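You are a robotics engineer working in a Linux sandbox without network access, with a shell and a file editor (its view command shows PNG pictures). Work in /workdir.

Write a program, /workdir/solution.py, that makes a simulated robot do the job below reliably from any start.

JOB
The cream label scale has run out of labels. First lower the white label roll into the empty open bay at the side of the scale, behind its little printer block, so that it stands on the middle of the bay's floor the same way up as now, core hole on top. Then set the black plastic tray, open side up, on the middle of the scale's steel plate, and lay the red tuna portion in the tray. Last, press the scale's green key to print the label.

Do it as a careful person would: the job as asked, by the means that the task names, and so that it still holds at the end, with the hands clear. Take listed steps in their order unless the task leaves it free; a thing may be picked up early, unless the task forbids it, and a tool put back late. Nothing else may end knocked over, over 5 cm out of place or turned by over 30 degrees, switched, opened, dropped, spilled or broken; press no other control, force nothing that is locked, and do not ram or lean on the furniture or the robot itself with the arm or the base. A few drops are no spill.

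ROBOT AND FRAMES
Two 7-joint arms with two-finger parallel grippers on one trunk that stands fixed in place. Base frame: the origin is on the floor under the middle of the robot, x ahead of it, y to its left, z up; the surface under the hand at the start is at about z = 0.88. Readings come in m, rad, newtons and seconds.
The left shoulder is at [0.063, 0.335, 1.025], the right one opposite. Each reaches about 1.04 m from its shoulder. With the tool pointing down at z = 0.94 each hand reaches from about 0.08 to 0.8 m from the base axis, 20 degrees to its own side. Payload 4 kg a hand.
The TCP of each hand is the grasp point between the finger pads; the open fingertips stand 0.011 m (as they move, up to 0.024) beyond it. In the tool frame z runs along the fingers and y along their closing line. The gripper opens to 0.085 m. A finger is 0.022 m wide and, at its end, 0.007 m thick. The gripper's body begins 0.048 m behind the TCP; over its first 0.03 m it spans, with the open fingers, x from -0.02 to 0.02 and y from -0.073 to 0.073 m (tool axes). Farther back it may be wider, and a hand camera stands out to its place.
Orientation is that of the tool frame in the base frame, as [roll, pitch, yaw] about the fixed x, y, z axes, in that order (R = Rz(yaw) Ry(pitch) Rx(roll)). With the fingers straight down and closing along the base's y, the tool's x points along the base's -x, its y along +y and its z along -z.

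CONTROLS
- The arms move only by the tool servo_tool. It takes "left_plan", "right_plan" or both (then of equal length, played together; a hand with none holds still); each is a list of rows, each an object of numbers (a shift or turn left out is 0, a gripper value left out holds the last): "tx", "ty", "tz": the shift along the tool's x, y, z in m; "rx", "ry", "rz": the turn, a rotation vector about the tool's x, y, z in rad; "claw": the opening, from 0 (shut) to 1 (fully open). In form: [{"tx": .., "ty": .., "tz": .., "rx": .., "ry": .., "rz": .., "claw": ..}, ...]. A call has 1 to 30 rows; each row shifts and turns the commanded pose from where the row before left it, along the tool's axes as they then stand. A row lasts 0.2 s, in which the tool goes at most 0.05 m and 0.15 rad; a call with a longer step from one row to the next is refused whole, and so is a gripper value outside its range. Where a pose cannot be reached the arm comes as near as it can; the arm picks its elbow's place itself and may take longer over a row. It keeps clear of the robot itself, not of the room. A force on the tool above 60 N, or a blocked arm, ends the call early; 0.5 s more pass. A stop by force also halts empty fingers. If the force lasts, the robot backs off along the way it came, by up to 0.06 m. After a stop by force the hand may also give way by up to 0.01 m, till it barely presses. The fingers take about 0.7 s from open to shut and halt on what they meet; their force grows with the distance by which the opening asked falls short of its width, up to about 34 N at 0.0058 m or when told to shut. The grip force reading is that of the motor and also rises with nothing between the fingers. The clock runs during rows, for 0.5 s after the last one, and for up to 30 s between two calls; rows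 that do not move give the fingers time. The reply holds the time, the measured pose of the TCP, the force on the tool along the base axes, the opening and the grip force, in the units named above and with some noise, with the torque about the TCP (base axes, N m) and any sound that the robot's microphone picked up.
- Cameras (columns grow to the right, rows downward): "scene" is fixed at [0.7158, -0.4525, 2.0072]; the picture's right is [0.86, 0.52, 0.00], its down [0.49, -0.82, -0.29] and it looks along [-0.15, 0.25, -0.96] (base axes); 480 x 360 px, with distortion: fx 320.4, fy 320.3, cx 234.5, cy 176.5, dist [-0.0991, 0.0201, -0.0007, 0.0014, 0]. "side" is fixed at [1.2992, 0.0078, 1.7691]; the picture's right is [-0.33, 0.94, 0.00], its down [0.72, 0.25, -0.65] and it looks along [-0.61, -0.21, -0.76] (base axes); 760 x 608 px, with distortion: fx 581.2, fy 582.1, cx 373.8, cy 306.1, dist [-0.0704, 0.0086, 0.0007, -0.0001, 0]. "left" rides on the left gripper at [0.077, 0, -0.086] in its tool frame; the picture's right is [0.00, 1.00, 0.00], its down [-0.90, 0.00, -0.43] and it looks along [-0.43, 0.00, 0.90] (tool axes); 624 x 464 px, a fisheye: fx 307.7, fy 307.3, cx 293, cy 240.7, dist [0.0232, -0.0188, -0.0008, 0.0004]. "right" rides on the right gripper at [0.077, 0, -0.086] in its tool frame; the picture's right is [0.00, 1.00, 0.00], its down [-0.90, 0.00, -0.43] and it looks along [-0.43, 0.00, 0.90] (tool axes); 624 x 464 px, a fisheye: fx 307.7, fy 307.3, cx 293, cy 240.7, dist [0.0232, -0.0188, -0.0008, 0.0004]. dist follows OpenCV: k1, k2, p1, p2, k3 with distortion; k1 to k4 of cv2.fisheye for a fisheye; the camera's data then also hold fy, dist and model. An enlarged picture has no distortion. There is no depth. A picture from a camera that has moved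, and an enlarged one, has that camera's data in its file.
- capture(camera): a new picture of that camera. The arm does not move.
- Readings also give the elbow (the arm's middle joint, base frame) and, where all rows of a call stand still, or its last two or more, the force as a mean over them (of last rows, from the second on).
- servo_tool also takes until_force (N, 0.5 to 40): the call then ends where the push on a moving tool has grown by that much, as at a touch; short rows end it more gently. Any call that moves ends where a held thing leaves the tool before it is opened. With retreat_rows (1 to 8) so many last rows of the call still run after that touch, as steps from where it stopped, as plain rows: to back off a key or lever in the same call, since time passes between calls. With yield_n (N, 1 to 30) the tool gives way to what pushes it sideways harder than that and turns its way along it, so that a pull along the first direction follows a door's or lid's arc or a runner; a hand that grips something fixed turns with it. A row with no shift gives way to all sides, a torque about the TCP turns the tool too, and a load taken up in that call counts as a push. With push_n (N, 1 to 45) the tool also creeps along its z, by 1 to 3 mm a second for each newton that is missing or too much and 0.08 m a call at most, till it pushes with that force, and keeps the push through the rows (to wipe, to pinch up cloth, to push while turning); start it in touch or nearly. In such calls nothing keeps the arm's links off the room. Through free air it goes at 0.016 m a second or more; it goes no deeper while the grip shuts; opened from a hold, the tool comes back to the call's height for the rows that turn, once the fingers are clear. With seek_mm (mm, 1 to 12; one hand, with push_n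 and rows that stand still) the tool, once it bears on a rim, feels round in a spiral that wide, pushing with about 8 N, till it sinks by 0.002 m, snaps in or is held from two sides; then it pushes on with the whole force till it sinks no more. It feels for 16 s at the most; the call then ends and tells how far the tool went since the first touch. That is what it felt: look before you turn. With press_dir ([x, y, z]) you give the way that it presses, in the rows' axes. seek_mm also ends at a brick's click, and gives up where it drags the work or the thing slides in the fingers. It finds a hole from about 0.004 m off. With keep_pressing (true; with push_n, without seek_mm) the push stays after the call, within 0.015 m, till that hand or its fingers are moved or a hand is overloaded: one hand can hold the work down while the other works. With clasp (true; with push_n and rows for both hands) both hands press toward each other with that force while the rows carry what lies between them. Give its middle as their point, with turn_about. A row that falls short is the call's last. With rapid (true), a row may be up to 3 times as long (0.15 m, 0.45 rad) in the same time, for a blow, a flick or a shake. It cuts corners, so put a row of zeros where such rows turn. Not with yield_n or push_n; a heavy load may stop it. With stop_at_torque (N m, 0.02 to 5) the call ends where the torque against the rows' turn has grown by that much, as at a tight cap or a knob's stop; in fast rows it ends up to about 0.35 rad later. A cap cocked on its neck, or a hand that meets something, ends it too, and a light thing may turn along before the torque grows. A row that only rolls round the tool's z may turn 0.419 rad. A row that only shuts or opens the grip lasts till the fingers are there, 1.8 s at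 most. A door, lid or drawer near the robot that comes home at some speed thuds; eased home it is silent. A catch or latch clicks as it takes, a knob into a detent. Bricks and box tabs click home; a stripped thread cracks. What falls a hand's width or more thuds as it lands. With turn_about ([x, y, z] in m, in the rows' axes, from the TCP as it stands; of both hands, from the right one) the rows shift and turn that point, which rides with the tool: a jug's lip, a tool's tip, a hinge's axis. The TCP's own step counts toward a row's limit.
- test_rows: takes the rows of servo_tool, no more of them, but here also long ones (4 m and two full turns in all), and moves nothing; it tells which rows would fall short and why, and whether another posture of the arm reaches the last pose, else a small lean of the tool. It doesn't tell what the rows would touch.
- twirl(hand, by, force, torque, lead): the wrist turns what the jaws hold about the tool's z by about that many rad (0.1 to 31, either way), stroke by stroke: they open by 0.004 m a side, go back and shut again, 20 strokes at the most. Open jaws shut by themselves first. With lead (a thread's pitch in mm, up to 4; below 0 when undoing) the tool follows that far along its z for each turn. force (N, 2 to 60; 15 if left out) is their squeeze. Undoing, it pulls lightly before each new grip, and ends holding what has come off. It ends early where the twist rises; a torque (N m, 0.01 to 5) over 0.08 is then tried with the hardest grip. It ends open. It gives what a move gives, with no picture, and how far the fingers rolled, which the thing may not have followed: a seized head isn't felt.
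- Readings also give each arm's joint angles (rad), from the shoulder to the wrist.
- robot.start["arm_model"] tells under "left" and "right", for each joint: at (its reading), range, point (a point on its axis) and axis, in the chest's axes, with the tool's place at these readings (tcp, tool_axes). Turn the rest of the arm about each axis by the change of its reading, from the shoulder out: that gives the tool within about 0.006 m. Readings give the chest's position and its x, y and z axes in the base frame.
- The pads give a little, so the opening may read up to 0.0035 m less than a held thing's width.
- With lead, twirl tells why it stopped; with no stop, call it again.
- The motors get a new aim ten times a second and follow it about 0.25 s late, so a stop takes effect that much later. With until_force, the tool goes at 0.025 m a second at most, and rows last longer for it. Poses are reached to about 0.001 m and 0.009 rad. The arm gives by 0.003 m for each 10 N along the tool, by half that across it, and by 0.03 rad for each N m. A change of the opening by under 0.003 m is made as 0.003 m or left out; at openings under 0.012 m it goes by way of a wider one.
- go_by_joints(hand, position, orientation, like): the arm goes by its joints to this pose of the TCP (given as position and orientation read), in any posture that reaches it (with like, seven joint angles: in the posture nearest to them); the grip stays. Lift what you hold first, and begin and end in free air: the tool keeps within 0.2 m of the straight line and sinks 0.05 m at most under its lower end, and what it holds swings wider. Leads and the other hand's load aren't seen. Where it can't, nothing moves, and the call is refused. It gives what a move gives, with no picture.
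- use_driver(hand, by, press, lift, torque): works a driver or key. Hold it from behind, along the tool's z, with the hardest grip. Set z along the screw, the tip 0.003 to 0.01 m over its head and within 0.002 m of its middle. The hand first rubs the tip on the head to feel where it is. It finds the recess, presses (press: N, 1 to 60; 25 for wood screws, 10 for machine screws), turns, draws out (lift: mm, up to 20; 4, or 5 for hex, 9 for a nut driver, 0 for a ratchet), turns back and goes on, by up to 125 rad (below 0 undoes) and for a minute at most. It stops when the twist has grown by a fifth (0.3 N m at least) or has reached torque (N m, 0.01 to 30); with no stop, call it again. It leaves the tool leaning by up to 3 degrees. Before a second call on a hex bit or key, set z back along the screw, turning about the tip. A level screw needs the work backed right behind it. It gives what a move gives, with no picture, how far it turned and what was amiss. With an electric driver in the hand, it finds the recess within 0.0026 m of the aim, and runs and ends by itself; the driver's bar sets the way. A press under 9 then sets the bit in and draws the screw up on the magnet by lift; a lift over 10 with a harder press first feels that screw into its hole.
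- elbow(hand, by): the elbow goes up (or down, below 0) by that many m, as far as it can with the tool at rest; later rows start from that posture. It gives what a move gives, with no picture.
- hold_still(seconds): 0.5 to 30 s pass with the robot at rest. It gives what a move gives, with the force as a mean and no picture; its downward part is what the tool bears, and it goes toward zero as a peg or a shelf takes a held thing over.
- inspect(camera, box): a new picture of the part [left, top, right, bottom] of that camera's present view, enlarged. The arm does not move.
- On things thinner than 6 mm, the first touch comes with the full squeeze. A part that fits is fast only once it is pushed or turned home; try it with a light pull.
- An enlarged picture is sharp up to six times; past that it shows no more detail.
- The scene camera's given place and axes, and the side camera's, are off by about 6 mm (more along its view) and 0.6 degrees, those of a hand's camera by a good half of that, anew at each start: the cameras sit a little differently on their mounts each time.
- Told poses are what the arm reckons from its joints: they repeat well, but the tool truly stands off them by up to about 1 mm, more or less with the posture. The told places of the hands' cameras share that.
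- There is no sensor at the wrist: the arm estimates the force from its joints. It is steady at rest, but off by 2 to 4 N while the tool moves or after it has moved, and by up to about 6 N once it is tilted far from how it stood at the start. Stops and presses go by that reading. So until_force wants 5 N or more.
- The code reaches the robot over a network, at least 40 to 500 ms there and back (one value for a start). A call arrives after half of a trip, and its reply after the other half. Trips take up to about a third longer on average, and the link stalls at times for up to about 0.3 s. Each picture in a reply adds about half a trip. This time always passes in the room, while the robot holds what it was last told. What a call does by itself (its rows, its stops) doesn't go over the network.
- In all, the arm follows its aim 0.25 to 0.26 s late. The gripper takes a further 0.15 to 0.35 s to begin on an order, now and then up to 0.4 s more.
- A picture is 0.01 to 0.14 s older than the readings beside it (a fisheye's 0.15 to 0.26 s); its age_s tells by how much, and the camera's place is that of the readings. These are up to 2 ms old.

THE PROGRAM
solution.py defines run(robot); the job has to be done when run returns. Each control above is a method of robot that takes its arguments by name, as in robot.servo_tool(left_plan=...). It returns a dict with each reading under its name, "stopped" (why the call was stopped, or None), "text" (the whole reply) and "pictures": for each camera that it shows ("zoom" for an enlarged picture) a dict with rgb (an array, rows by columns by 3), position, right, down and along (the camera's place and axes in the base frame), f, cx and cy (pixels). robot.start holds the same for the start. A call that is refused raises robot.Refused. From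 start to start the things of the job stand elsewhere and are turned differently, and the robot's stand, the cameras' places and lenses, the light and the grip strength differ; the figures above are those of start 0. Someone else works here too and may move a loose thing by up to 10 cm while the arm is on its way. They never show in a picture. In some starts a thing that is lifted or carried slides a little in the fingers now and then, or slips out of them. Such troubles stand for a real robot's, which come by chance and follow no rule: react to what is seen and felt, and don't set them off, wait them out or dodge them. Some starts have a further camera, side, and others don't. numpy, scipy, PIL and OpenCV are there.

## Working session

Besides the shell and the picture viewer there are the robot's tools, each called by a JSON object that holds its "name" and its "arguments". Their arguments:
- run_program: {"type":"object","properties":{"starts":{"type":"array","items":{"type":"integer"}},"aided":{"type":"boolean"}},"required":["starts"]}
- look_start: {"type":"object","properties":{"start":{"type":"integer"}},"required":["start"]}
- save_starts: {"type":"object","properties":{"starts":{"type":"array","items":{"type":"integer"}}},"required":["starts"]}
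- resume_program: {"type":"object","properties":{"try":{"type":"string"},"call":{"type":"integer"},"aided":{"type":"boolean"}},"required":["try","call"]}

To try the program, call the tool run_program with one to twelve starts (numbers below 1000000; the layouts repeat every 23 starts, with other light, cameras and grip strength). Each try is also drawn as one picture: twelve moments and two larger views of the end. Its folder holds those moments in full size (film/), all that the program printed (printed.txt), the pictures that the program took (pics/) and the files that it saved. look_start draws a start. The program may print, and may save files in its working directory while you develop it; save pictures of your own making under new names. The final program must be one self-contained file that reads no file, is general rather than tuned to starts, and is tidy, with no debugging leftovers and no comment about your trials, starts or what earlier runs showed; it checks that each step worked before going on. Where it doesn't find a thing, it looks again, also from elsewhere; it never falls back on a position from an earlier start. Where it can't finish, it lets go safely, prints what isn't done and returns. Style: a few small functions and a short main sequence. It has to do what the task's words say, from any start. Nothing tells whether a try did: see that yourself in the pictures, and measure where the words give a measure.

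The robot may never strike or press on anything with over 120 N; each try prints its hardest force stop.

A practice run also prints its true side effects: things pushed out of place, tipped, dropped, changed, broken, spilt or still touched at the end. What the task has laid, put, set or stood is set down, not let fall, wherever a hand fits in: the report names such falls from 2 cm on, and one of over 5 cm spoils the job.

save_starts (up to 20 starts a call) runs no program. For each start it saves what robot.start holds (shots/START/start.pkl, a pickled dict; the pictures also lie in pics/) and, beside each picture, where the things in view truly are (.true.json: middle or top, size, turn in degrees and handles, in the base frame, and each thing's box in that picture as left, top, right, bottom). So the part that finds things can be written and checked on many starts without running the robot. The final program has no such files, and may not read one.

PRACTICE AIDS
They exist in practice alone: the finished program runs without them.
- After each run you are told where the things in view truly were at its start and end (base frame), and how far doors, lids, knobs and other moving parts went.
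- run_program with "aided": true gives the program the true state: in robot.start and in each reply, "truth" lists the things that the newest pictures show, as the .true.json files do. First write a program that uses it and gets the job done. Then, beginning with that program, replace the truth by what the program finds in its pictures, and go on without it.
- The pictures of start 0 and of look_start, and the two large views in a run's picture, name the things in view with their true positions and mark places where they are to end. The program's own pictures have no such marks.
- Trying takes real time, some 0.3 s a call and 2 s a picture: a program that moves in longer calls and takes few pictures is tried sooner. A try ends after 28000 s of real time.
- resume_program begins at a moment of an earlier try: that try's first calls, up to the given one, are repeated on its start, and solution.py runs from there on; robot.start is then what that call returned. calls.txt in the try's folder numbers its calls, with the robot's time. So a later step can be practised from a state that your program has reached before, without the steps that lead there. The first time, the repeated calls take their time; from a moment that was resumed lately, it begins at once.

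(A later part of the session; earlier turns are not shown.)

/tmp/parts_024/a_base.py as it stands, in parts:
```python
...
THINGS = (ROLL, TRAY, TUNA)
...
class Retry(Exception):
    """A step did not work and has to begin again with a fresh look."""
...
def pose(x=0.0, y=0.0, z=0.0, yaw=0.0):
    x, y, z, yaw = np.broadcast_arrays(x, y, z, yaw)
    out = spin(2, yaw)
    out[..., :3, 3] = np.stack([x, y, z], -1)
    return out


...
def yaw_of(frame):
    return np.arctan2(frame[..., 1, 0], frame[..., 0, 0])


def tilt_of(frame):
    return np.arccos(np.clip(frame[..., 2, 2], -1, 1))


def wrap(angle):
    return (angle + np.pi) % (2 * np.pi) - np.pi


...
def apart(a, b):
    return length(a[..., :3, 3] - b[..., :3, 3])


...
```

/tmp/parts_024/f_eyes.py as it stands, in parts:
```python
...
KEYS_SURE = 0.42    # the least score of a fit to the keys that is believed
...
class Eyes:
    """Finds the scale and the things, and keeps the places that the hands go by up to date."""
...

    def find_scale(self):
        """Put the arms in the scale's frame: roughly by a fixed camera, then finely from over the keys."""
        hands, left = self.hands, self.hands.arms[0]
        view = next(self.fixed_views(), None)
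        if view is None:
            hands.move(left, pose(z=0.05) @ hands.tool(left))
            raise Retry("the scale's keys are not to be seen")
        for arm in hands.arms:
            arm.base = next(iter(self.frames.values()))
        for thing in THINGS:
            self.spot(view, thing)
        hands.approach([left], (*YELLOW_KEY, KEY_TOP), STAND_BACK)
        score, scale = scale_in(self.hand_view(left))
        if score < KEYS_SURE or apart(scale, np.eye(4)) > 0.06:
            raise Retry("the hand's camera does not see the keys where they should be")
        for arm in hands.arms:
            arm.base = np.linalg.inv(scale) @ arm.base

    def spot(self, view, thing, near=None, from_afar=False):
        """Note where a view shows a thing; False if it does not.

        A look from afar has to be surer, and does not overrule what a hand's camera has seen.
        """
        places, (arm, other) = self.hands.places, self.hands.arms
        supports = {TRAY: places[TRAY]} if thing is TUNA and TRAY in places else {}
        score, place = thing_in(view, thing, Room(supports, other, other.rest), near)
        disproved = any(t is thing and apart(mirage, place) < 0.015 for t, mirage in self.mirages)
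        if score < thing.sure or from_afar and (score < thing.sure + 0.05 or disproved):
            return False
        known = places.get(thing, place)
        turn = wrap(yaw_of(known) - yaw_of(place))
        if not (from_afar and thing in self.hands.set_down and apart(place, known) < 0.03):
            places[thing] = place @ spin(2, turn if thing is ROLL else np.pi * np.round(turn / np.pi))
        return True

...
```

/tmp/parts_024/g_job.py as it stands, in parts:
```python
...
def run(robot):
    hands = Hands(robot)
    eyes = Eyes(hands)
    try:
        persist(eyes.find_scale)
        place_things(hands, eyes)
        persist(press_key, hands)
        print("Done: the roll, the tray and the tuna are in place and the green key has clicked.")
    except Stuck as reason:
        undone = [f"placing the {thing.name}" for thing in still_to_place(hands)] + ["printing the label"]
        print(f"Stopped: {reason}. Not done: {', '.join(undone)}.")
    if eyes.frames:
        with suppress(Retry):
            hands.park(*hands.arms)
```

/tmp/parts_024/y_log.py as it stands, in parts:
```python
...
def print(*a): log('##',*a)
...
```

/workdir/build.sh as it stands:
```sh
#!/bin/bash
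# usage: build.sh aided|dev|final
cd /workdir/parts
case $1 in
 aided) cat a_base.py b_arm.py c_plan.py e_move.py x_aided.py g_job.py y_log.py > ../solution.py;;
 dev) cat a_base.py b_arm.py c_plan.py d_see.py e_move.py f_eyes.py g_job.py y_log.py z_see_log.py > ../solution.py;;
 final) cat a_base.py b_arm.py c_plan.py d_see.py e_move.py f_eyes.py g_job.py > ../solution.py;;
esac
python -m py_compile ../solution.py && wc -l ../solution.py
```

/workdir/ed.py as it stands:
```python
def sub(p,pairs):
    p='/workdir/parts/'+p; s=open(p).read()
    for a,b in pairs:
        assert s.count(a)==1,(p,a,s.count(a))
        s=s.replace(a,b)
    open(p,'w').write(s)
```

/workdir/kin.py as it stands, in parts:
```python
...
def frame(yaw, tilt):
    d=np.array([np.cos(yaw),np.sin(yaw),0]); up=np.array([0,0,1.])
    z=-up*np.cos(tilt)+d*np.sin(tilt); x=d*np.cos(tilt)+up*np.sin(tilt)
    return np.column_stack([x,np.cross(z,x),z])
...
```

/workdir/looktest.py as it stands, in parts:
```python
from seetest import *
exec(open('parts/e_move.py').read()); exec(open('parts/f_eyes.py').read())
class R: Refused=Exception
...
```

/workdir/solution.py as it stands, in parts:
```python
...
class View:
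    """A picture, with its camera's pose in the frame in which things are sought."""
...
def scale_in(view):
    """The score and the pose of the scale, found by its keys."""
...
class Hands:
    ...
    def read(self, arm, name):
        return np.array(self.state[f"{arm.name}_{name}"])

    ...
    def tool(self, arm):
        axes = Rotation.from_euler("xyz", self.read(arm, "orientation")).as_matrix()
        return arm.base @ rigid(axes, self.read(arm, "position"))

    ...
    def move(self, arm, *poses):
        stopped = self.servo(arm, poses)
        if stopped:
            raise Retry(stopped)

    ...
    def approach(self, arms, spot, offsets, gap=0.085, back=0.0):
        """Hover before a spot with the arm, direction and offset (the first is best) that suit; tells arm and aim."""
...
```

```bash
cd /workdir && python - <<'EOF'
from ed import sub
sub('a_base.py',[('''def tilt_of(frame):
    return np.arccos(np.clip(frame[..., 2, 2], -1, 1))


''','')])
s=open('parts/f_eyes.py').read()
a=s.index('    def find_scale'); b=s.index('        hands.approach([left]')
s=s[:a]+'''    def find_scale(self):
        """Put the arms in the scale's frame: roughly by any camera that sees its keys, then finely from over them."""
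        hands, left = self.hands, self.hands.arms[0]
        for picture in map(self.capture, self.cameras + ["left", "right"]):
            score, scale = scale_in(View(picture, np.eye(4)))
            if score > KEYS_SURE:
                break
        else:
            hands.move(left, pose(-0.02, 0, 0.04) @ hands.tool(left))
            raise Retry("the scale's keys are not to be seen")
        for arm in hands.arms:
            arm.base = np.linalg.inv(scale)
        for thing in THINGS:
            self.spot(View(picture, left.base), thing, from_afar=True)
'''+s[b:]
open('parts/f_eyes.py','w').write(s)
sub('f_eyes.py',[('''        turn = wrap(yaw_of(known) - yaw_of(place))
        if not (from_afar and thing in self.hands.set_down and apart(place, known) < 0.03):
''','''        turn, doubt = wrap(yaw_of(known) - yaw_of(place)), 0.03 if thing in self.hands.set_down else 0.012
        if not (from_afar and thing in places and apart(place, known) < doubt):
''')])
sub('g_job.py',[("    if eyes.frames:\n","    if hands.places:\n")])
EOF
./build.sh dev; cat >> solution.py <<'EOF'
_i2=Eyes.__init__
def _i3(self,hands): _i2(self,hands); self.cameras=[]
Eyes.__init__=_i3
EOF
```

```text
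1078 ../solution.py
```

{"name": "run_program", "arguments": {"starts": [12,14,0], "aided": true}}

```text
start 12: the program ran to its end; ended at 345 s after 198 calls; force stops 0; side effects: none; picture: runs/025_start12/film.png
truly, at the start (base frame, m): label roll middle [0.407, 0.395, 0.91], turned -116.0 degrees; label roll bay top [0.593, 0.26, 0.892], turned 180.0 degrees; food tray middle [0.515, 0.615, 0.902], turned -170.0 degrees; label scale plate top [0.83, 0.27, 0.985], turned 180.0 degrees; tuna portion middle [0.68, 0.828, 0.894], turned 58.0 degrees; label scale print key middle [0.705, 0.49, 0.946], slid to -0.0 (shut 0.0, open 0.005)
truly, at the end (base frame, m): label roll middle [0.597, 0.255, 0.922], turned -137.0 degrees; label roll bay top [0.593, 0.26, 0.892], turned 180.0 degrees; food tray middle [0.832, 0.272, 1.007], turned -179.0 degrees; label scale plate top [0.83, 0.27, 0.985], turned 180.0 degrees; tuna portion middle [0.837, 0.27, 1.003], turned 0.0 degrees; label scale print key middle [0.705, 0.49, 0.946], slid to -0.0 (shut 0.0, open 0.005)
truly, parts that move: label scale print key slides from 0 (shut) to 5 (open) mm: -0 at the start, -0 to 4.8 on the way, -0 at the end; label scale tare key slides from 0 (shut) to 5 (open) mm: -0 at the start, -0 to -0 on the way, -0 at the end; label scale salmon key slides from 0 (shut) to 5 (open) mm: -0 at the start, -0 to -0 on the way, -0 at the end; label scale clam key slides from 0 (shut) to 5 (open) mm: -0 at the start, -0 to -0 on the way, -0 at the end; label scale octopus key slides from 0 (shut) to 5 (open) mm: -0 at the start, -0 to -0 on the way, -0 at the end; label scale bass key slides from 0 (shut) to 5 (open) mm: -0 at the start, -0 to -0 on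 the way, -0 at the end; label scale pan slides from -3 (shut) to 9 (open) mm: -0 at the start, -0 to 0.2 on the way, 0.1 at the end; label scale sole key slides from 0 (shut) to 5 (open) mm: -0 at the start, -0 to -0 on the way, -0 at the end

start 14: the program ran to its end; ended at 616 s after 312 calls; force stops 0; side effects: none; picture: runs/025_start14/film.png
truly, at the start (base frame, m): label roll middle [0.442, -0.005, 0.91], turned -74.0 degrees; label roll bay top [0.639, -0.2, 0.892], turned 135.0 degrees; food tray middle [0.684, 0.078, 0.902], turned -74.0 degrees; label scale plate top [0.813, -0.36, 0.985], turned 135.0 degrees; tuna portion middle [0.818, 0.287, 0.894], turned -56.0 degrees; label scale print key middle [0.88, -0.116, 0.946], slid to -0.0 (shut 0.0, open 0.005)
truly, at the end (base frame, m): label roll middle [0.636, -0.204, 0.922], turned -77.0 degrees; label roll bay top [0.639, -0.2, 0.892], turned 135.0 degrees; food tray middle [0.814, -0.362, 1.007], turned 120.0 degrees; label scale plate top [0.813, -0.36, 0.985], turned 135.0 degrees; tuna portion middle [0.815, -0.365, 1.003], turned -45.0 degrees; label scale print key middle [0.88, -0.116, 0.946], slid to -0.0 (shut 0.0, open 0.005)
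truly, parts that move: label scale print key slides from 0 (shut) to 5 (open) mm: -0 at the start, -0 to 5 on the way, -0 at the end; label scale tare key slides from 0 (shut) to 5 (open) mm: -0 at the start, -0 to -0 on the way, -0 at the end; label scale clam key slides from 0 (shut) to 5 (open) mm: -0 at the start, -0 to -0 on the way, -0 at the end; label scale salmon key slides from 0 (shut) to 5 (open) mm: -0 at the start, -0 to -0 on the way, -0 at the end; label scale pan slides from -3 (shut) to 9 (open) mm: -0 at the start, -0 to 0.3 on the way, 0.1 at the end; label scale bass key slides from 0 (shut) to 5 (open) mm: -0 at the start, -0 to -0 on the way, -0 at the end; label scale octopus key slides from 0 (shut) to 5 (open) mm: -0 at the start, -0 to -0 on the way, -0 at the end; label scale prawn key slides from 0 (shut) to 5 (open) mm: -0 at the start, -0 to -0 on the way, -0 at the end

start 0: the program ran to its end; ended at 719 s after 372 calls; force stops 0; side effects: none; picture: runs/025_start0/film.png
truly, at the start (base frame, m): label roll middle [0.393, -0.246, 0.91], turned -149.0 degrees; label roll bay top [0.603, -0.235, 0.892], turned 135.0 degrees; food tray middle [0.569, 0.052, 0.902], turned -57.0 degrees; label scale plate top [0.778, -0.396, 0.985], turned 135.0 degrees; tuna portion middle [0.887, 0.035, 0.894], turned -70.0 degrees; label scale print key middle [0.845, -0.152, 0.946], slid to -0.0 (shut 0.0, open 0.005)
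truly, at the end (base frame, m): label roll middle [0.601, -0.239, 0.922], turned -137.0 degrees; label roll bay top [0.603, -0.235, 0.892], turned 135.0 degrees; food tray middle [0.779, -0.396, 1.007], turned 150.0 degrees; label scale plate top [0.778, -0.396, 0.985], turned 135.0 degrees; tuna portion middle [0.779, -0.397, 1.003], turned 135.0 degrees; label scale print key middle [0.845, -0.152, 0.946], slid to -0.0 (shut 0.0, open 0.005)
truly, parts that move: label scale print key slides from 0 (shut) to 5 (open) mm: -0 at the start, -0 to 5 on the way, -0 at the end; label scale tare key slides from 0 (shut) to 5 (open) mm: -0 at the start, -0 to -0 on the way, -0 at the end; label scale pan slides from -3 (shut) to 9 (open) mm: -0 at the start, -0 to 0.1 on the way, 0.1 at the end; label scale clam key slides from 0 (shut) to 5 (open) mm: -0 at the start, -0 to -0 on the way, -0 at the end; label scale salmon key slides from 0 (shut) to 5 (open) mm: -0 at the start, -0 to -0 on the way, -0 at the end; label scale bass key slides from 0 (shut) to 5 (open) mm: -0 at the start, -0 to -0 on the way, -0 at the end; label scale octopus key slides from 0 (shut) to 5 (open) mm: -0 at the start, -0 to -0 on the way, -0 at the end; label scale prawn key slides from 0 (shut) to 5 (open) mm: -0 at the start, -0 to -0 on the way, -0 at the end
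```

```bash
cd /workdir; grep -E "^##" runs/025_*/log.txt | grep -v Done | cut -c1-130; python - <<'EOF'
import glob,pickle,numpy as np
for f in sorted(glob.glob('/workdir/runs/025_*/see.pkl')):
    for d in pickle.load(open(f,'rb')):
        sure=0.66 if 'roll' in d['thing'] else 0.38
        e=np.linalg.norm(d['found'][:2,3]-d['true'][:2,3])*1000 if d['true'] is not None else 999
        if d['score']>sure-0.04 and e>12: print(f[14:-8],d['call'],d['thing'],round(d['score'],2),d['found'][:3,3].round(3),round(e))
EOF
grep -ho "arm_clear=[-0-9.]*" runs/025_*/log.txt | sort -t= -k2 -n | head -3
```

```text
runs/025_start0/log.txt:## Looking again: the label roll has slid in the fingers.
025_start12 1 tray 0.47 [ 0.311 -0.331  0.88 ] 18
arm_clear=0.025
arm_clear=0.033
arm_clear=0.034
```

```bash
cd /workdir && ./build.sh final && cp solution.py /tmp/final_v1.py && grep -c -E "truth|open\(|pickle" solution.py
```

```text
1004 ../solution.py
0
```

{"name": "run_program", "arguments": {"starts": [1001,1002,1003,1004,1005,1006,1007,1008,1009,1010,1011,1012]}}

```text
start 1001: the program ran to its end; ended at 220 s after 135 calls; force stops 0; side effects: none; picture: runs/026_start1001/film.png
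truly, at the start (base frame, m): label roll middle [0.407, 0.395, 0.91], turned -116.0 degrees; label roll bay top [0.593, 0.26, 0.892], turned 180.0 degrees; food tray middle [0.515, 0.615, 0.902], turned -170.0 degrees; label scale plate top [0.83, 0.27, 0.985], turned 180.0 degrees; tuna portion middle [0.68, 0.828, 0.894], turned 58.0 degrees; label scale print key middle [0.705, 0.49, 0.946], slid to -0.0 (shut 0.0, open 0.005)
truly, at the end (base frame, m): label roll middle [0.592, 0.257, 0.922], turned -143.0 degrees; label roll bay top [0.593, 0.26, 0.892], turned 180.0 degrees; food tray middle [0.83, 0.269, 1.007], turned 180.0 degrees; label scale plate top [0.83, 0.27, 0.985], turned 180.0 degrees; tuna portion middle [0.832, 0.27, 1.003], turned -1.0 degrees; label scale print key middle [0.705, 0.49, 0.946], slid to -0.0 (shut 0.0, open 0.005)
truly, parts that move: label scale print key slides from 0 (shut) to 5 (open) mm: -0 at the start, -0 to 5 on the way, -0 at the end; label scale tare key slides from 0 (shut) to 5 (open) mm: -0 at the start, -0 to -0 on the way, -0 at the end; label scale pan slides from -3 (shut) to 9 (open) mm: -0 at the start, -0 to 0.3 on the way, 0.1 at the end; label scale clam key slides from 0 (shut) to 5 (open) mm: -0 at the start, -0 to -0 on the way, -0 at the end; label scale salmon key slides from 0 (shut) to 5 (open) mm: -0 at the start, -0 to -0 on the way, -0 at the end; label scale bass key slides from 0 (shut) to 5 (open) mm: -0 at the start, -0 to -0 on the way, -0 at the end; label scale octopus key slides from 0 (shut) to 5 (open) mm: -0 at the start, -0 to -0 on the way, -0 at the end; label scale prawn key slides from 0 (shut) to 5 (open) mm: -0 at the start, -0 to -0 on the way, -0 at the end
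Done: the roll, the tray and the tuna are in place and the green key has clicked.

start 1002: the program ran to its end; ended at 318 s after 187 calls; force stops 0; side effects: none; picture: runs/026_start1002/film.png
truly, at the start (base frame, m): label roll middle [0.346, 0.21, 0.91], turned -93.0 degrees; label roll bay top [0.643, 0.36, 0.892], turned 180.0 degrees; food tray middle [0.378, 0.494, 0.902], turned -11.0 degrees; label scale plate top [0.88, 0.37, 0.985], turned 180.0 degrees; tuna portion middle [0.642, 0.802, 0.894], turned 87.0 degrees; label scale print key middle [0.755, 0.59, 0.946], slid to -0.0 (shut 0.0, open 0.005)
truly, at the end (base frame, m): label roll middle [0.639, 0.357, 0.922], turned -19.0 degrees; label roll bay top [0.643, 0.36, 0.892], turned 180.0 degrees; food tray middle [0.881, 0.37, 1.007], turned 15.0 degrees; label scale plate top [0.88, 0.37, 0.985], turned 180.0 degrees; tuna portion middle [0.879, 0.372, 1.003], turned 11.0 degrees; label scale print key middle [0.755, 0.59, 0.946], slid to -0.0 (shut 0.0, open 0.005)
truly, parts that move: label scale print key slides from 0 (shut) to 5 (open) mm: -0 at the start, -0 to 5 on the way, -0 at the end; label scale tare key slides from 0 (shut) to 5 (open) mm: -0 at the start, -0 to -0 on the way, -0 at the end; label scale pan slides from -3 (shut) to 9 (open) mm: -0 at the start, -0 to 0.4 on the way, 0.1 at the end; label scale clam key slides from 0 (shut) to 5 (open) mm: -0 at the start, -0 to -0 on the way, -0 at the end; label scale salmon key slides from 0 (shut) to 5 (open) mm: -0 at the start, -0 to -0 on the way, -0 at the end; label scale bass key slides from 0 (shut) to 5 (open) mm: -0 at the start, -0 to -0 on the way, -0 at the end; label scale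 octopus key slides from 0 (shut) to 5 (open) mm: -0 at the start, -0 to -0 on the way, -0 at the end; label scale prawn key slides from 0 (shut) to 5 (open) mm: -0 at the start, -0 to -0 on the way, -0 at the end
Looking again: the label roll has slipped out.
Looking again: the label roll has slipped out.
Done: the roll, the tray and the tuna are in place and the green key has clicked.

start 1003: the program ran to its end; ended at 350 s after 207 calls; force stops 0; side effects: none; picture: runs/026_start1003/film.png
truly, at the start (base frame, m): label roll middle [0.442, -0.005, 0.91], turned -74.0 degrees; label roll bay top [0.639, -0.2, 0.892], turned 135.0 degrees; food tray middle [0.684, 0.078, 0.902], turned -74.0 degrees; label scale plate top [0.813, -0.361, 0.985], turned 135.0 degrees; tuna portion middle [0.818, 0.287, 0.894], turned -56.0 degrees; label scale print key middle [0.88, -0.117, 0.946], slid to -0.0 (shut 0.0, open 0.005)
truly, at the end (base frame, m): label roll middle [0.635, -0.204, 0.922], turned -72.0 degrees; label roll bay top [0.639, -0.2, 0.892], turned 135.0 degrees; food tray middle [0.815, -0.363, 1.007], turned 120.0 degrees; label scale plate top [0.813, -0.361, 0.985], turned 135.0 degrees; tuna portion middle [0.811, -0.364, 1.003], turned -45.0 degrees; label scale print key middle [0.88, -0.117, 0.946], slid to -0.0 (shut 0.0, open 0.005)
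truly, parts that move: label scale print key slides from 0 (shut) to 5 (open) mm: -0 at the start, -0 to 5 on the way, -0 at the end; label scale tare key slides from 0 (shut) to 5 (open) mm: -0 at the start, -0 to -0 on the way, -0 at the end; label scale pan slides from -3 (shut) to 9 (open) mm: -0 at the start, -0 to 0.4 on the way, 0.1 at the end; label scale clam key slides from 0 (shut) to 5 (open) mm: -0 at the start, -0 to -0 on the way, -0 at the end; label scale salmon key slides from 0 (shut) to 5 (open) mm: -0 at the start, -0 to -0 on the way, -0 at the end; label scale bass key slides from 0 (shut) to 5 (open) mm: -0 at the start, -0 to -0 on the way, -0 at the end; label scale octopus key slides from 0 (shut) to 5 (open) mm: -0 at the start, -0 to -0 on the way, -0 at the end; label scale prawn key slides from 0 (shut) to 5 (open) mm: -0 at the start, -0 to -0 on the way, -0 at the end
Done: the roll, the tray and the tuna are in place and the green key has clicked.

start 1004: the program ran to its end; ended at 444 s after 207 calls; force stops 0; side effects: none; picture: runs/026_start1004/film.png
truly, at the start (base frame, m): label roll middle [0.511, -0.031, 0.91], turned -32.0 degrees; label roll bay top [0.639, -0.2, 0.892], turned 135.0 degrees; food tray middle [0.591, 0.099, 0.902], turned 142.0 degrees; label scale plate top [0.813, -0.36, 0.985], turned 135.0 degrees; tuna portion middle [0.724, 0.273, 0.894], turned 19.0 degrees; label scale print key middle [0.88, -0.116, 0.946], slid to -0.0 (shut 0.0, open 0.005)
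truly, at the end (base frame, m): label roll middle [0.634, -0.201, 0.922], turned -34.0 degrees; label roll bay top [0.639, -0.2, 0.892], turned 135.0 degrees; food tray middle [0.811, -0.357, 1.007], turned 120.0 degrees; label scale plate top [0.813, -0.36, 0.985], turned 135.0 degrees; tuna portion middle [0.812, -0.36, 1.003], turned -44.0 degrees; label scale print key middle [0.88, -0.116, 0.946], slid to -0.0 (shut 0.0, open 0.005)
truly, parts that move: label scale print key slides from 0 (shut) to 5 (open) mm: -0 at the start, -0 to 5 on the way, -0 at the end; label scale tare key slides from 0 (shut) to 5 (open) mm: -0 at the start, -0 to -0 on the way, -0 at the end; label scale pan slides from -3 (shut) to 9 (open) mm: -0 at the start, -0 to 0.3 on the way, 0.1 at the end; label scale clam key slides from 0 (shut) to 5 (open) mm: -0 at the start, -0 to -0 on the way, -0 at the end; label scale salmon key slides from 0 (shut) to 5 (open) mm: -0 at the start, -0 to -0 on the way, -0 at the end; label scale bass key slides from 0 (shut) to 5 (open) mm: -0 at the start, -0 to -0 on the way, -0 at the end; label scale octopus key slides from 0 (shut) to 5 (open) mm: -0 at the start, -0 to -0 on the way, -0 at the end; label scale prawn key slides from 0 (shut) to 5 (open) mm: -0 at the start, -0 to -0 on the way, -0 at the end
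Done: the roll, the tray and the tuna are in place and the green key has clicked.

start 1005: the program ran to its end; ended at 235 s after 128 calls; force stops 0; side effects: none; picture: runs/026_start1005/film.png
truly, at the start (base frame, m): label roll middle [0.427, 0.243, 0.91], turned -16.0 degrees; label roll bay top [0.593, 0.36, 0.892], turned 180.0 degrees; food tray middle [0.368, 0.537, 0.902], turned 103.0 degrees; label scale plate top [0.83, 0.37, 0.985], turned 180.0 degrees; tuna portion middle [0.656, 0.766, 0.894], turned 55.0 degrees; label scale print key middle [0.705, 0.59, 0.946], slid to -0.0 (shut 0.0, open 0.005)
truly, at the end (base frame, m): label roll middle [0.592, 0.355, 0.922], turned 23.0 degrees; label roll bay top [0.593, 0.36, 0.892], turned 180.0 degrees; food tray middle [0.828, 0.371, 1.007], turned -180.0 degrees; label scale plate top [0.83, 0.37, 0.985], turned 180.0 degrees; tuna portion middle [0.832, 0.369, 1.003], turned -1.0 degrees; label scale print key middle [0.705, 0.59, 0.946], slid to -0.0 (shut 0.0, open 0.005)
truly, parts that move: label scale print key slides from 0 (shut) to 5 (open) mm: -0 at the start, -0 to 5 on the way, -0 at the end; label scale tare key slides from 0 (shut) to 5 (open) mm: -0 at the start, -0 to -0 on the way, -0 at the end; label scale pan slides from -3 (shut) to 9 (open) mm: -0 at the start, -0 to 0.1 on the way, 0.1 at the end; label scale clam key slides from 0 (shut) to 5 (open) mm: -0 at the start, -0 to -0 on the way, -0 at the end; label scale salmon key slides from 0 (shut) to 5 (open) mm: -0 at the start, -0 to -0 on the way, -0 at the end; label scale bass key slides from 0 (shut) to 5 (open) mm: -0 at the start, -0 to -0 on the way, -0 at the end; label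 scale octopus key slides from 0 (shut) to 5 (open) mm: -0 at the start, -0 to -0 on the way, -0 at the end; label scale prawn key slides from 0 (shut) to 5 (open) mm: -0 at the start, -0 to -0 on the way, -0 at the end
Done: the roll, the tray and the tuna are in place and the green key has clicked.

start 1006: the program ran to its end; ended at 224 s after 130 calls; force stops 0; side effects: none; picture: runs/026_start1006/film.png
truly, at the start (base frame, m): label roll middle [0.335, 0.394, 0.91], turned -126.0 degrees; label roll bay top [0.593, 0.31, 0.892], turned 180.0 degrees; food tray middle [0.454, 0.606, 0.902], turned 89.0 degrees; label scale plate top [0.83, 0.32, 0.985], turned 180.0 degrees; tuna portion middle [0.548, 0.813, 0.894], turned 174.0 degrees; label scale print key middle [0.705, 0.54, 0.946], slid to -0.0 (shut 0.0, open 0.005)
truly, at the end (base frame, m): label roll middle [0.591, 0.307, 0.922], turned -171.0 degrees; label roll bay top [0.593, 0.31, 0.892], turned 180.0 degrees; food tray middle [0.832, 0.319, 1.007], turned 0.0 degrees; label scale plate top [0.83, 0.32, 0.985], turned 180.0 degrees; tuna portion middle [0.833, 0.322, 1.003], turned 180.0 degrees; label scale print key middle [0.705, 0.54, 0.946], slid to -0.0 (shut 0.0, open 0.005)
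truly, parts that move: label scale print key slides from 0 (shut) to 5 (open) mm: -0 at the start, -0 to 5 on the way, -0 at the end; label scale tare key slides from 0 (shut) to 5 (open) mm: -0 at the start, -0 to -0 on the way, -0 at the end; label scale pan slides from -3 (shut) to 9 (open) mm: -0 at the start, -0 to 0.3 on the way, 0.1 at the end; label scale clam key slides from 0 (shut) to 5 (open) mm: -0 at the start, -0 to -0 on the way, -0 at the end; label scale salmon key slides from 0 (shut) to 5 (open) mm: -0 at the start, -0 to -0 on the way, -0 at the end; label scale bass key slides from 0 (shut) to 5 (open) mm: -0 at the start, -0 to -0 on the way, -0 at the end; label scale octopus key slides from 0 (shut) to 5 (open) mm: -0 at the start, -0 to -0 on the way, -0 at the end; label scale prawn key slides from 0 (shut) to 5 (open) mm: -0 at the start, -0 to -0 on the way, -0 at the end
Done: the roll, the tray and the tuna are in place and the green key has clicked.

start 1007: the program ran to its end; ended at 272 s after 163 calls; force stops 0; side effects: none; picture: runs/026_start1007/film.png
truly, at the start (base frame, m): label roll middle [0.441, 0.165, 0.91], turned 66.0 degrees; label roll bay top [0.593, 0.31, 0.892], turned 180.0 degrees; food tray middle [0.385, 0.648, 0.902], turned 179.0 degrees; label scale plate top [0.83, 0.32, 0.985], turned 180.0 degrees; tuna portion middle [0.516, 0.884, 0.894], turned 102.0 degrees; label scale print key middle [0.705, 0.54, 0.946], slid to -0.0 (shut 0.0, open 0.005)
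truly, at the end (base frame, m): label roll middle [0.592, 0.306, 0.922], turned 151.0 degrees; label roll bay top [0.593, 0.31, 0.892], turned 180.0 degrees; food tray middle [0.829, 0.321, 1.007], turned -180.0 degrees; label scale plate top [0.83, 0.32, 0.985], turned 180.0 degrees; tuna portion middle [0.83, 0.324, 1.003], turned 0.0 degrees; label scale print key middle [0.705, 0.54, 0.946], slid to -0.0 (shut 0.0, open 0.005)
truly, parts that move: label scale print key slides from 0 (shut) to 5 (open) mm: -0 at the start, -0 to 5 on the way, -0 at the end; label scale tare key slides from 0 (shut) to 5 (open) mm: -0 at the start, -0 to -0 on the way, -0 at the end; label scale salmon key slides from 0 (shut) to 5 (open) mm: -0 at the start, -0 to -0 on the way, -0 at the end; label scale clam key slides from 0 (shut) to 5 (open) mm: -0 at the start, -0 to -0 on the way, -0 at the end; label scale octopus key slides from 0 (shut) to 5 (open) mm: -0 at the start, -0 to -0 on the way, -0 at the end; label scale bass key slides from 0 (shut) to 5 (open) mm: -0 at the start, -0 to -0 on the way, -0 at the end; label scale pan slides from -3 (shut) to 9 (open) mm: -0 at the start, -0 to 0.3 on the way, 0.1 at the end; label scale sole key slides from 0 (shut) to 5 (open) mm: -0 at the start, -0 to -0 on the way, -0 at the end
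Looking again: the tray has slid in the fingers.
Done: the roll, the tray and the tuna are in place and the green key has clicked.

start 1008: the program ran to its end; ended at 486 s after 238 calls; force stops 0; side effects: none; picture: runs/026_start1008/film.png
truly, at the start (base frame, m): label roll middle [0.489, -0.145, 0.91], turned 5.0 degrees; label roll bay top [0.639, -0.2, 0.892], turned 135.0 degrees; food tray middle [0.564, 0.046, 0.902], turned -24.0 degrees; label scale plate top [0.813, -0.36, 0.985], turned 135.0 degrees; tuna portion middle [0.964, 0.065, 0.894], turned -50.0 degrees; label scale print key middle [0.88, -0.116, 0.946], slid to -0.0 (shut 0.0, open 0.005)
truly, at the end (base frame, m): label roll middle [0.632, -0.199, 0.922], turned -2.0 degrees; label roll bay top [0.639, -0.2, 0.892], turned 135.0 degrees; food tray middle [0.808, -0.359, 1.007], turned -31.0 degrees; label scale plate top [0.813, -0.36, 0.985], turned 135.0 degrees; tuna portion middle [0.807, -0.359, 1.003], turned 147.0 degrees; label scale print key middle [0.88, -0.116, 0.946], slid to -0.0 (shut 0.0, open 0.005)
truly, parts that move: label scale print key slides from 0 (shut) to 5 (open) mm: -0 at the start, -0 to 5 on the way, -0 at the end; label scale tare key slides from 0 (shut) to 5 (open) mm: -0 at the start, -0 to -0 on the way, -0 at the end; label scale pan slides from -3 (shut) to 9 (open) mm: -0 at the start, -0 to 0.3 on the way, 0.1 at the end; label scale clam key slides from 0 (shut) to 5 (open) mm: -0 at the start, -0 to -0 on the way, -0 at the end; label scale salmon key slides from 0 (shut) to 5 (open) mm: -0 at the start, -0 to -0 on the way, -0 at the end; label scale bass key slides from 0 (shut) to 5 (open) mm: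 -0 at the start, -0 to -0 on the way, -0 at the end; label scale octopus key slides from 0 (shut) to 5 (open) mm: -0 at the start, -0 to -0 on the way, -0 at the end; label scale prawn key slides from 0 (shut) to 5 (open) mm: -0 at the start, -0 to -0 on the way, -0 at the end
Done: the roll, the tray and the tuna are in place and the green key has clicked.

start 1009: the program ran to its end; ended at 349 s after 191 calls; force stops 0; side effects: none; picture: runs/026_start1009/film.png
truly, at the start (base frame, m): label roll middle [0.602, -0.011, 0.91], turned -65.0 degrees; label roll bay top [0.639, -0.2, 0.892], turned 135.0 degrees; food tray middle [0.668, 0.197, 0.902], turned -150.0 degrees; label scale plate top [0.813, -0.361, 0.985], turned 135.0 degrees; tuna portion middle [0.963, 0.208, 0.894], turned 19.0 degrees; label scale print key middle [0.88, -0.117, 0.946], slid to -0.0 (shut 0.0, open 0.005)
truly, at the end (base frame, m): label roll middle [0.634, -0.2, 0.922], turned -64.0 degrees; label roll bay top [0.639, -0.2, 0.892], turned 135.0 degrees; food tray middle [0.812, -0.359, 1.007], turned 120.0 degrees; label scale plate top [0.813, -0.361, 0.985], turned 135.0 degrees; tuna portion middle [0.811, -0.361, 1.003], turned -44.0 degrees; label scale print key middle [0.88, -0.117, 0.946], slid to -0.0 (shut 0.0, open 0.005)
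truly, parts that move: label scale print key slides from 0 (shut) to 5 (open) mm: -0 at the start, -0 to 5 on the way, -0 at the end; label scale tare key slides from 0 (shut) to 5 (open) mm: -0 at the start, -0 to -0 on the way, -0 at the end; label scale clam key slides from 0 (shut) to 5 (open) mm: -0 at the start, -0 to -0 on the way, -0 at the end; label scale salmon key slides from 0 (shut) to 5 (open) mm: -0 at the start, -0 to -0 on the way, -0 at the end; label scale pan slides from -3 (shut) to 9 (open) mm: -0 at the start, -0 to 0.3 on the way, 0.1 at the end; label scale bass key slides from 0 (shut) to 5 (open) mm: -0 at the start, -0 to -0 on the way, -0 at the end; label scale octopus key slides from 0 (shut) to 5 (open) mm: -0 at the start, -0 to -0 on the way, -0 at the end; label scale prawn key slides from 0 (shut) to 5 (open) mm: -0 at the start, -0 to -0 on the way, -0 at the end
Looking again: the tray is not in the grip.
Done: the roll, the tray and the tuna are in place and the green key has clicked.

start 1010: the program ran to its end; ended at 239 s after 130 calls; force stops 0; side effects: none; picture: runs/026_start1010/film.png
truly, at the start (base frame, m): label roll middle [0.373, 0.18, 0.91], turned 61.0 degrees; label roll bay top [0.593, 0.26, 0.892], turned 180.0 degrees; food tray middle [0.406, 0.581, 0.902], turned 79.0 degrees; label scale plate top [0.83, 0.27, 0.985], turned 180.0 degrees; tuna portion middle [0.353, 0.842, 0.894], turned 34.0 degrees; label scale print key middle [0.705, 0.49, 0.946], slid to -0.0 (shut 0.0, open 0.005)
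truly, at the end (base frame, m): label roll middle [0.591, 0.256, 0.922], turned 65.0 degrees; label roll bay top [0.593, 0.26, 0.892], turned 180.0 degrees; food tray middle [0.834, 0.271, 1.007], turned -165.0 degrees; label scale plate top [0.83, 0.27, 0.985], turned 180.0 degrees; tuna portion middle [0.835, 0.272, 1.003], turned 0.0 degrees; label scale print key middle [0.705, 0.49, 0.946], slid to -0.0 (shut 0.0, open 0.005)
truly, parts that move: label scale print key slides from 0 (shut) to 5 (open) mm: -0 at the start, -0 to 4.3 on the way, -0 at the end; label scale tare key slides from 0 (shut) to 5 (open) mm: -0 at the start, -0 to -0 on the way, -0 at the end; label scale clam key slides from 0 (shut) to 5 (open) mm: -0 at the start, -0 to -0 on the way, -0 at the end; label scale salmon key slides from 0 (shut) to 5 (open) mm: -0 at the start, -0 to -0 on the way, -0 at the end; label scale pan slides from -3 (shut) to 9 (open) mm: -0 at the start, -0 to 0.3 on the way, 0.1 at the end; label scale bass key slides from 0 (shut) to 5 (open) mm: -0 at the start, -0 to -0 on the way, -0 at the end; label scale octopus key slides from 0 (shut) to 5 (open) mm: -0 at the start, -0 to -0 on the way, -0 at the end; label scale prawn key slides from 0 (shut) to 5 (open) mm: -0 at the start, -0 to -0 on the way, -0 at the end
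Done: the roll, the tray and the tuna are in place and the green key has clicked.

start 1011: the program ran to its end; ended at 320 s after 187 calls; force stops 0; side effects: none; picture: runs/026_start1011/film.png
truly, at the start (base frame, m): label roll middle [0.338, 0.245, 0.91], turned -5.0 degrees; label roll bay top [0.643, 0.31, 0.892], turned 180.0 degrees; food tray middle [0.498, 0.697, 0.902], turned -84.0 degrees; label scale plate top [0.88, 0.32, 0.985], turned 180.0 degrees; tuna portion middle [0.695, 0.763, 0.894], turned -85.0 degrees; label scale print key middle [0.755, 0.54, 0.946], slid to -0.0 (shut 0.0, open 0.005)
truly, at the end (base frame, m): label roll middle [0.642, 0.306, 0.922], turned -62.0 degrees; label roll bay top [0.643, 0.31, 0.892], turned 180.0 degrees; food tray middle [0.879, 0.32, 1.007], turned 180.0 degrees; label scale plate top [0.88, 0.32, 0.985], turned 180.0 degrees; tuna portion middle [0.88, 0.321, 1.002], turned 0.0 degrees; label scale print key middle [0.755, 0.54, 0.946], slid to -0.0 (shut 0.0, open 0.005)
truly, parts that move: label scale print key slides from 0 (shut) to 5 (open) mm: -0 at the start, -0 to 5 on the way, -0 at the end; label scale tare key slides from 0 (shut) to 5 (open) mm: -0 at the start, -0 to -0 on the way, -0 at the end; label scale pan slides from -3 (shut) to 9 (open) mm: -0 at the start, -0 to 0.4 on the way, 0.1 at the end; label scale clam key slides from 0 (shut) to 5 (open) mm: -0 at the start, -0 to -0 on the way, -0 at the end; label scale salmon key slides from 0 (shut) to 5 (open) mm: -0 at the start, -0 to -0 on the way, -0 at the end; label scale bass key slides from 0 (shut) to 5 (open) mm: -0 at the start, -0 to -0 on the way, -0 at the end; label scale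 octopus key slides from 0 (shut) to 5 (open) mm: -0 at the start, -0 to -0 on the way, -0 at the end; label scale prawn key slides from 0 (shut) to 5 (open) mm: -0 at the start, -0 to -0 on the way, -0 at the end
Looking again: the tuna has slipped out.
Looking again: the tuna is not in the grip.
Done: the roll, the tray and the tuna are in place and the green key has clicked.

start 1012: the program ran to its end; ended at 515 s after 266 calls; force stops 0; side effects: none; picture: runs/026_start1012/film.png
truly, at the start (base frame, m): label roll middle [0.393, -0.246, 0.91], turned -148.0 degrees; label roll bay top [0.603, -0.235, 0.892], turned 135.0 degrees; food tray middle [0.568, 0.053, 0.902], turned -57.0 degrees; label scale plate top [0.778, -0.396, 0.985], turned 135.0 degrees; tuna portion middle [0.887, 0.035, 0.894], turned -70.0 degrees; label scale print key middle [0.845, -0.152, 0.946], slid to -0.0 (shut 0.0, open 0.005)
truly, at the end (base frame, m): label roll middle [0.602, -0.237, 0.922], turned -143.0 degrees; label roll bay top [0.603, -0.235, 0.892], turned 135.0 degrees; food tray middle [0.779, -0.396, 1.007], turned 150.0 degrees; label scale plate top [0.778, -0.396, 0.985], turned 135.0 degrees; tuna portion middle [0.78, -0.394, 1.003], turned 134.0 degrees; label scale print key middle [0.845, -0.152, 0.946], slid to -0.0 (shut 0.0, open 0.005)
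truly, parts that move: label scale print key slides from 0 (shut) to 5 (open) mm: -0 at the start, -0 to 4.9 on the way, -0 at the end; label scale tare key slides from 0 (shut) to 5 (open) mm: -0 at the start, -0 to -0 on the way, -0 at the end; label scale clam key slides from 0 (shut) to 5 (open) mm: -0 at the start, -0 to -0 on the way, -0 at the end; label scale pan slides from -3 (shut) to 9 (open) mm: -0 at the start, -0 to 0.3 on the way, 0.1 at the end; label scale salmon key slides from 0 (shut) to 5 (open) mm: -0 at the start, -0 to -0 on the way, -0 at the end; label scale bass key slides from 0 (shut) to 5 (open) mm: -0 at the start, -0 to -0 on the way, -0 at the end; label scale octopus key slides from 0 (shut) to 5 (open) mm: -0 at the start, -0 to -0 on the way, -0 at the end; label scale prawn key slides from 0 (shut) to 5 (open) mm: -0 at the start, -0 to -0 on the way, -0 at the end
Looking again: the label roll is not in the grip.
Done: the roll, the tray and the tuna are in place and the green key has clicked.
```

```bash
cd /workdir && cp -r parts /tmp/parts_v1
cat runs/026_start1002/printed.txt; sed -n 18,62p runs/026_start1002/calls.txt | cut -c1-110 | grep -v -E "hold_still|capture" | head -40
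```

```text
Looking again: the label roll has slipped out.
Looking again: the label roll has slipped out.
Done: the roll, the tray and the tuna are in place and the green key has clicked.
19 40.0 s servo_tool
22 43.0 s servo_tool
23 45.9 s servo_tool
24 48.0 s servo_tool
27 50.5 s servo_tool
30 54.0 s servo_tool
33 57.6 s servo_tool
36 60.5 s servo_tool
37 62.5 s servo_tool
38 65.1 s servo_tool
39 66.5 s servo_tool
40 67.8 s servo_tool
41 69.9 s go_by_joints
42 71.5 s go_by_joints
44 78.0 s go_by_joints
45 81.9 s go_by_joints
46 85.8 s go_by_joints
47 89.7 s go_by_joints
50 92.8 s servo_tool
53 96.0 s servo_tool
54 98.8 s servo_tool
55 100.9 s servo_tool
58 103.5 s servo_tool
61 106.4 s servo_tool
62 108.0 s servo_tool
```

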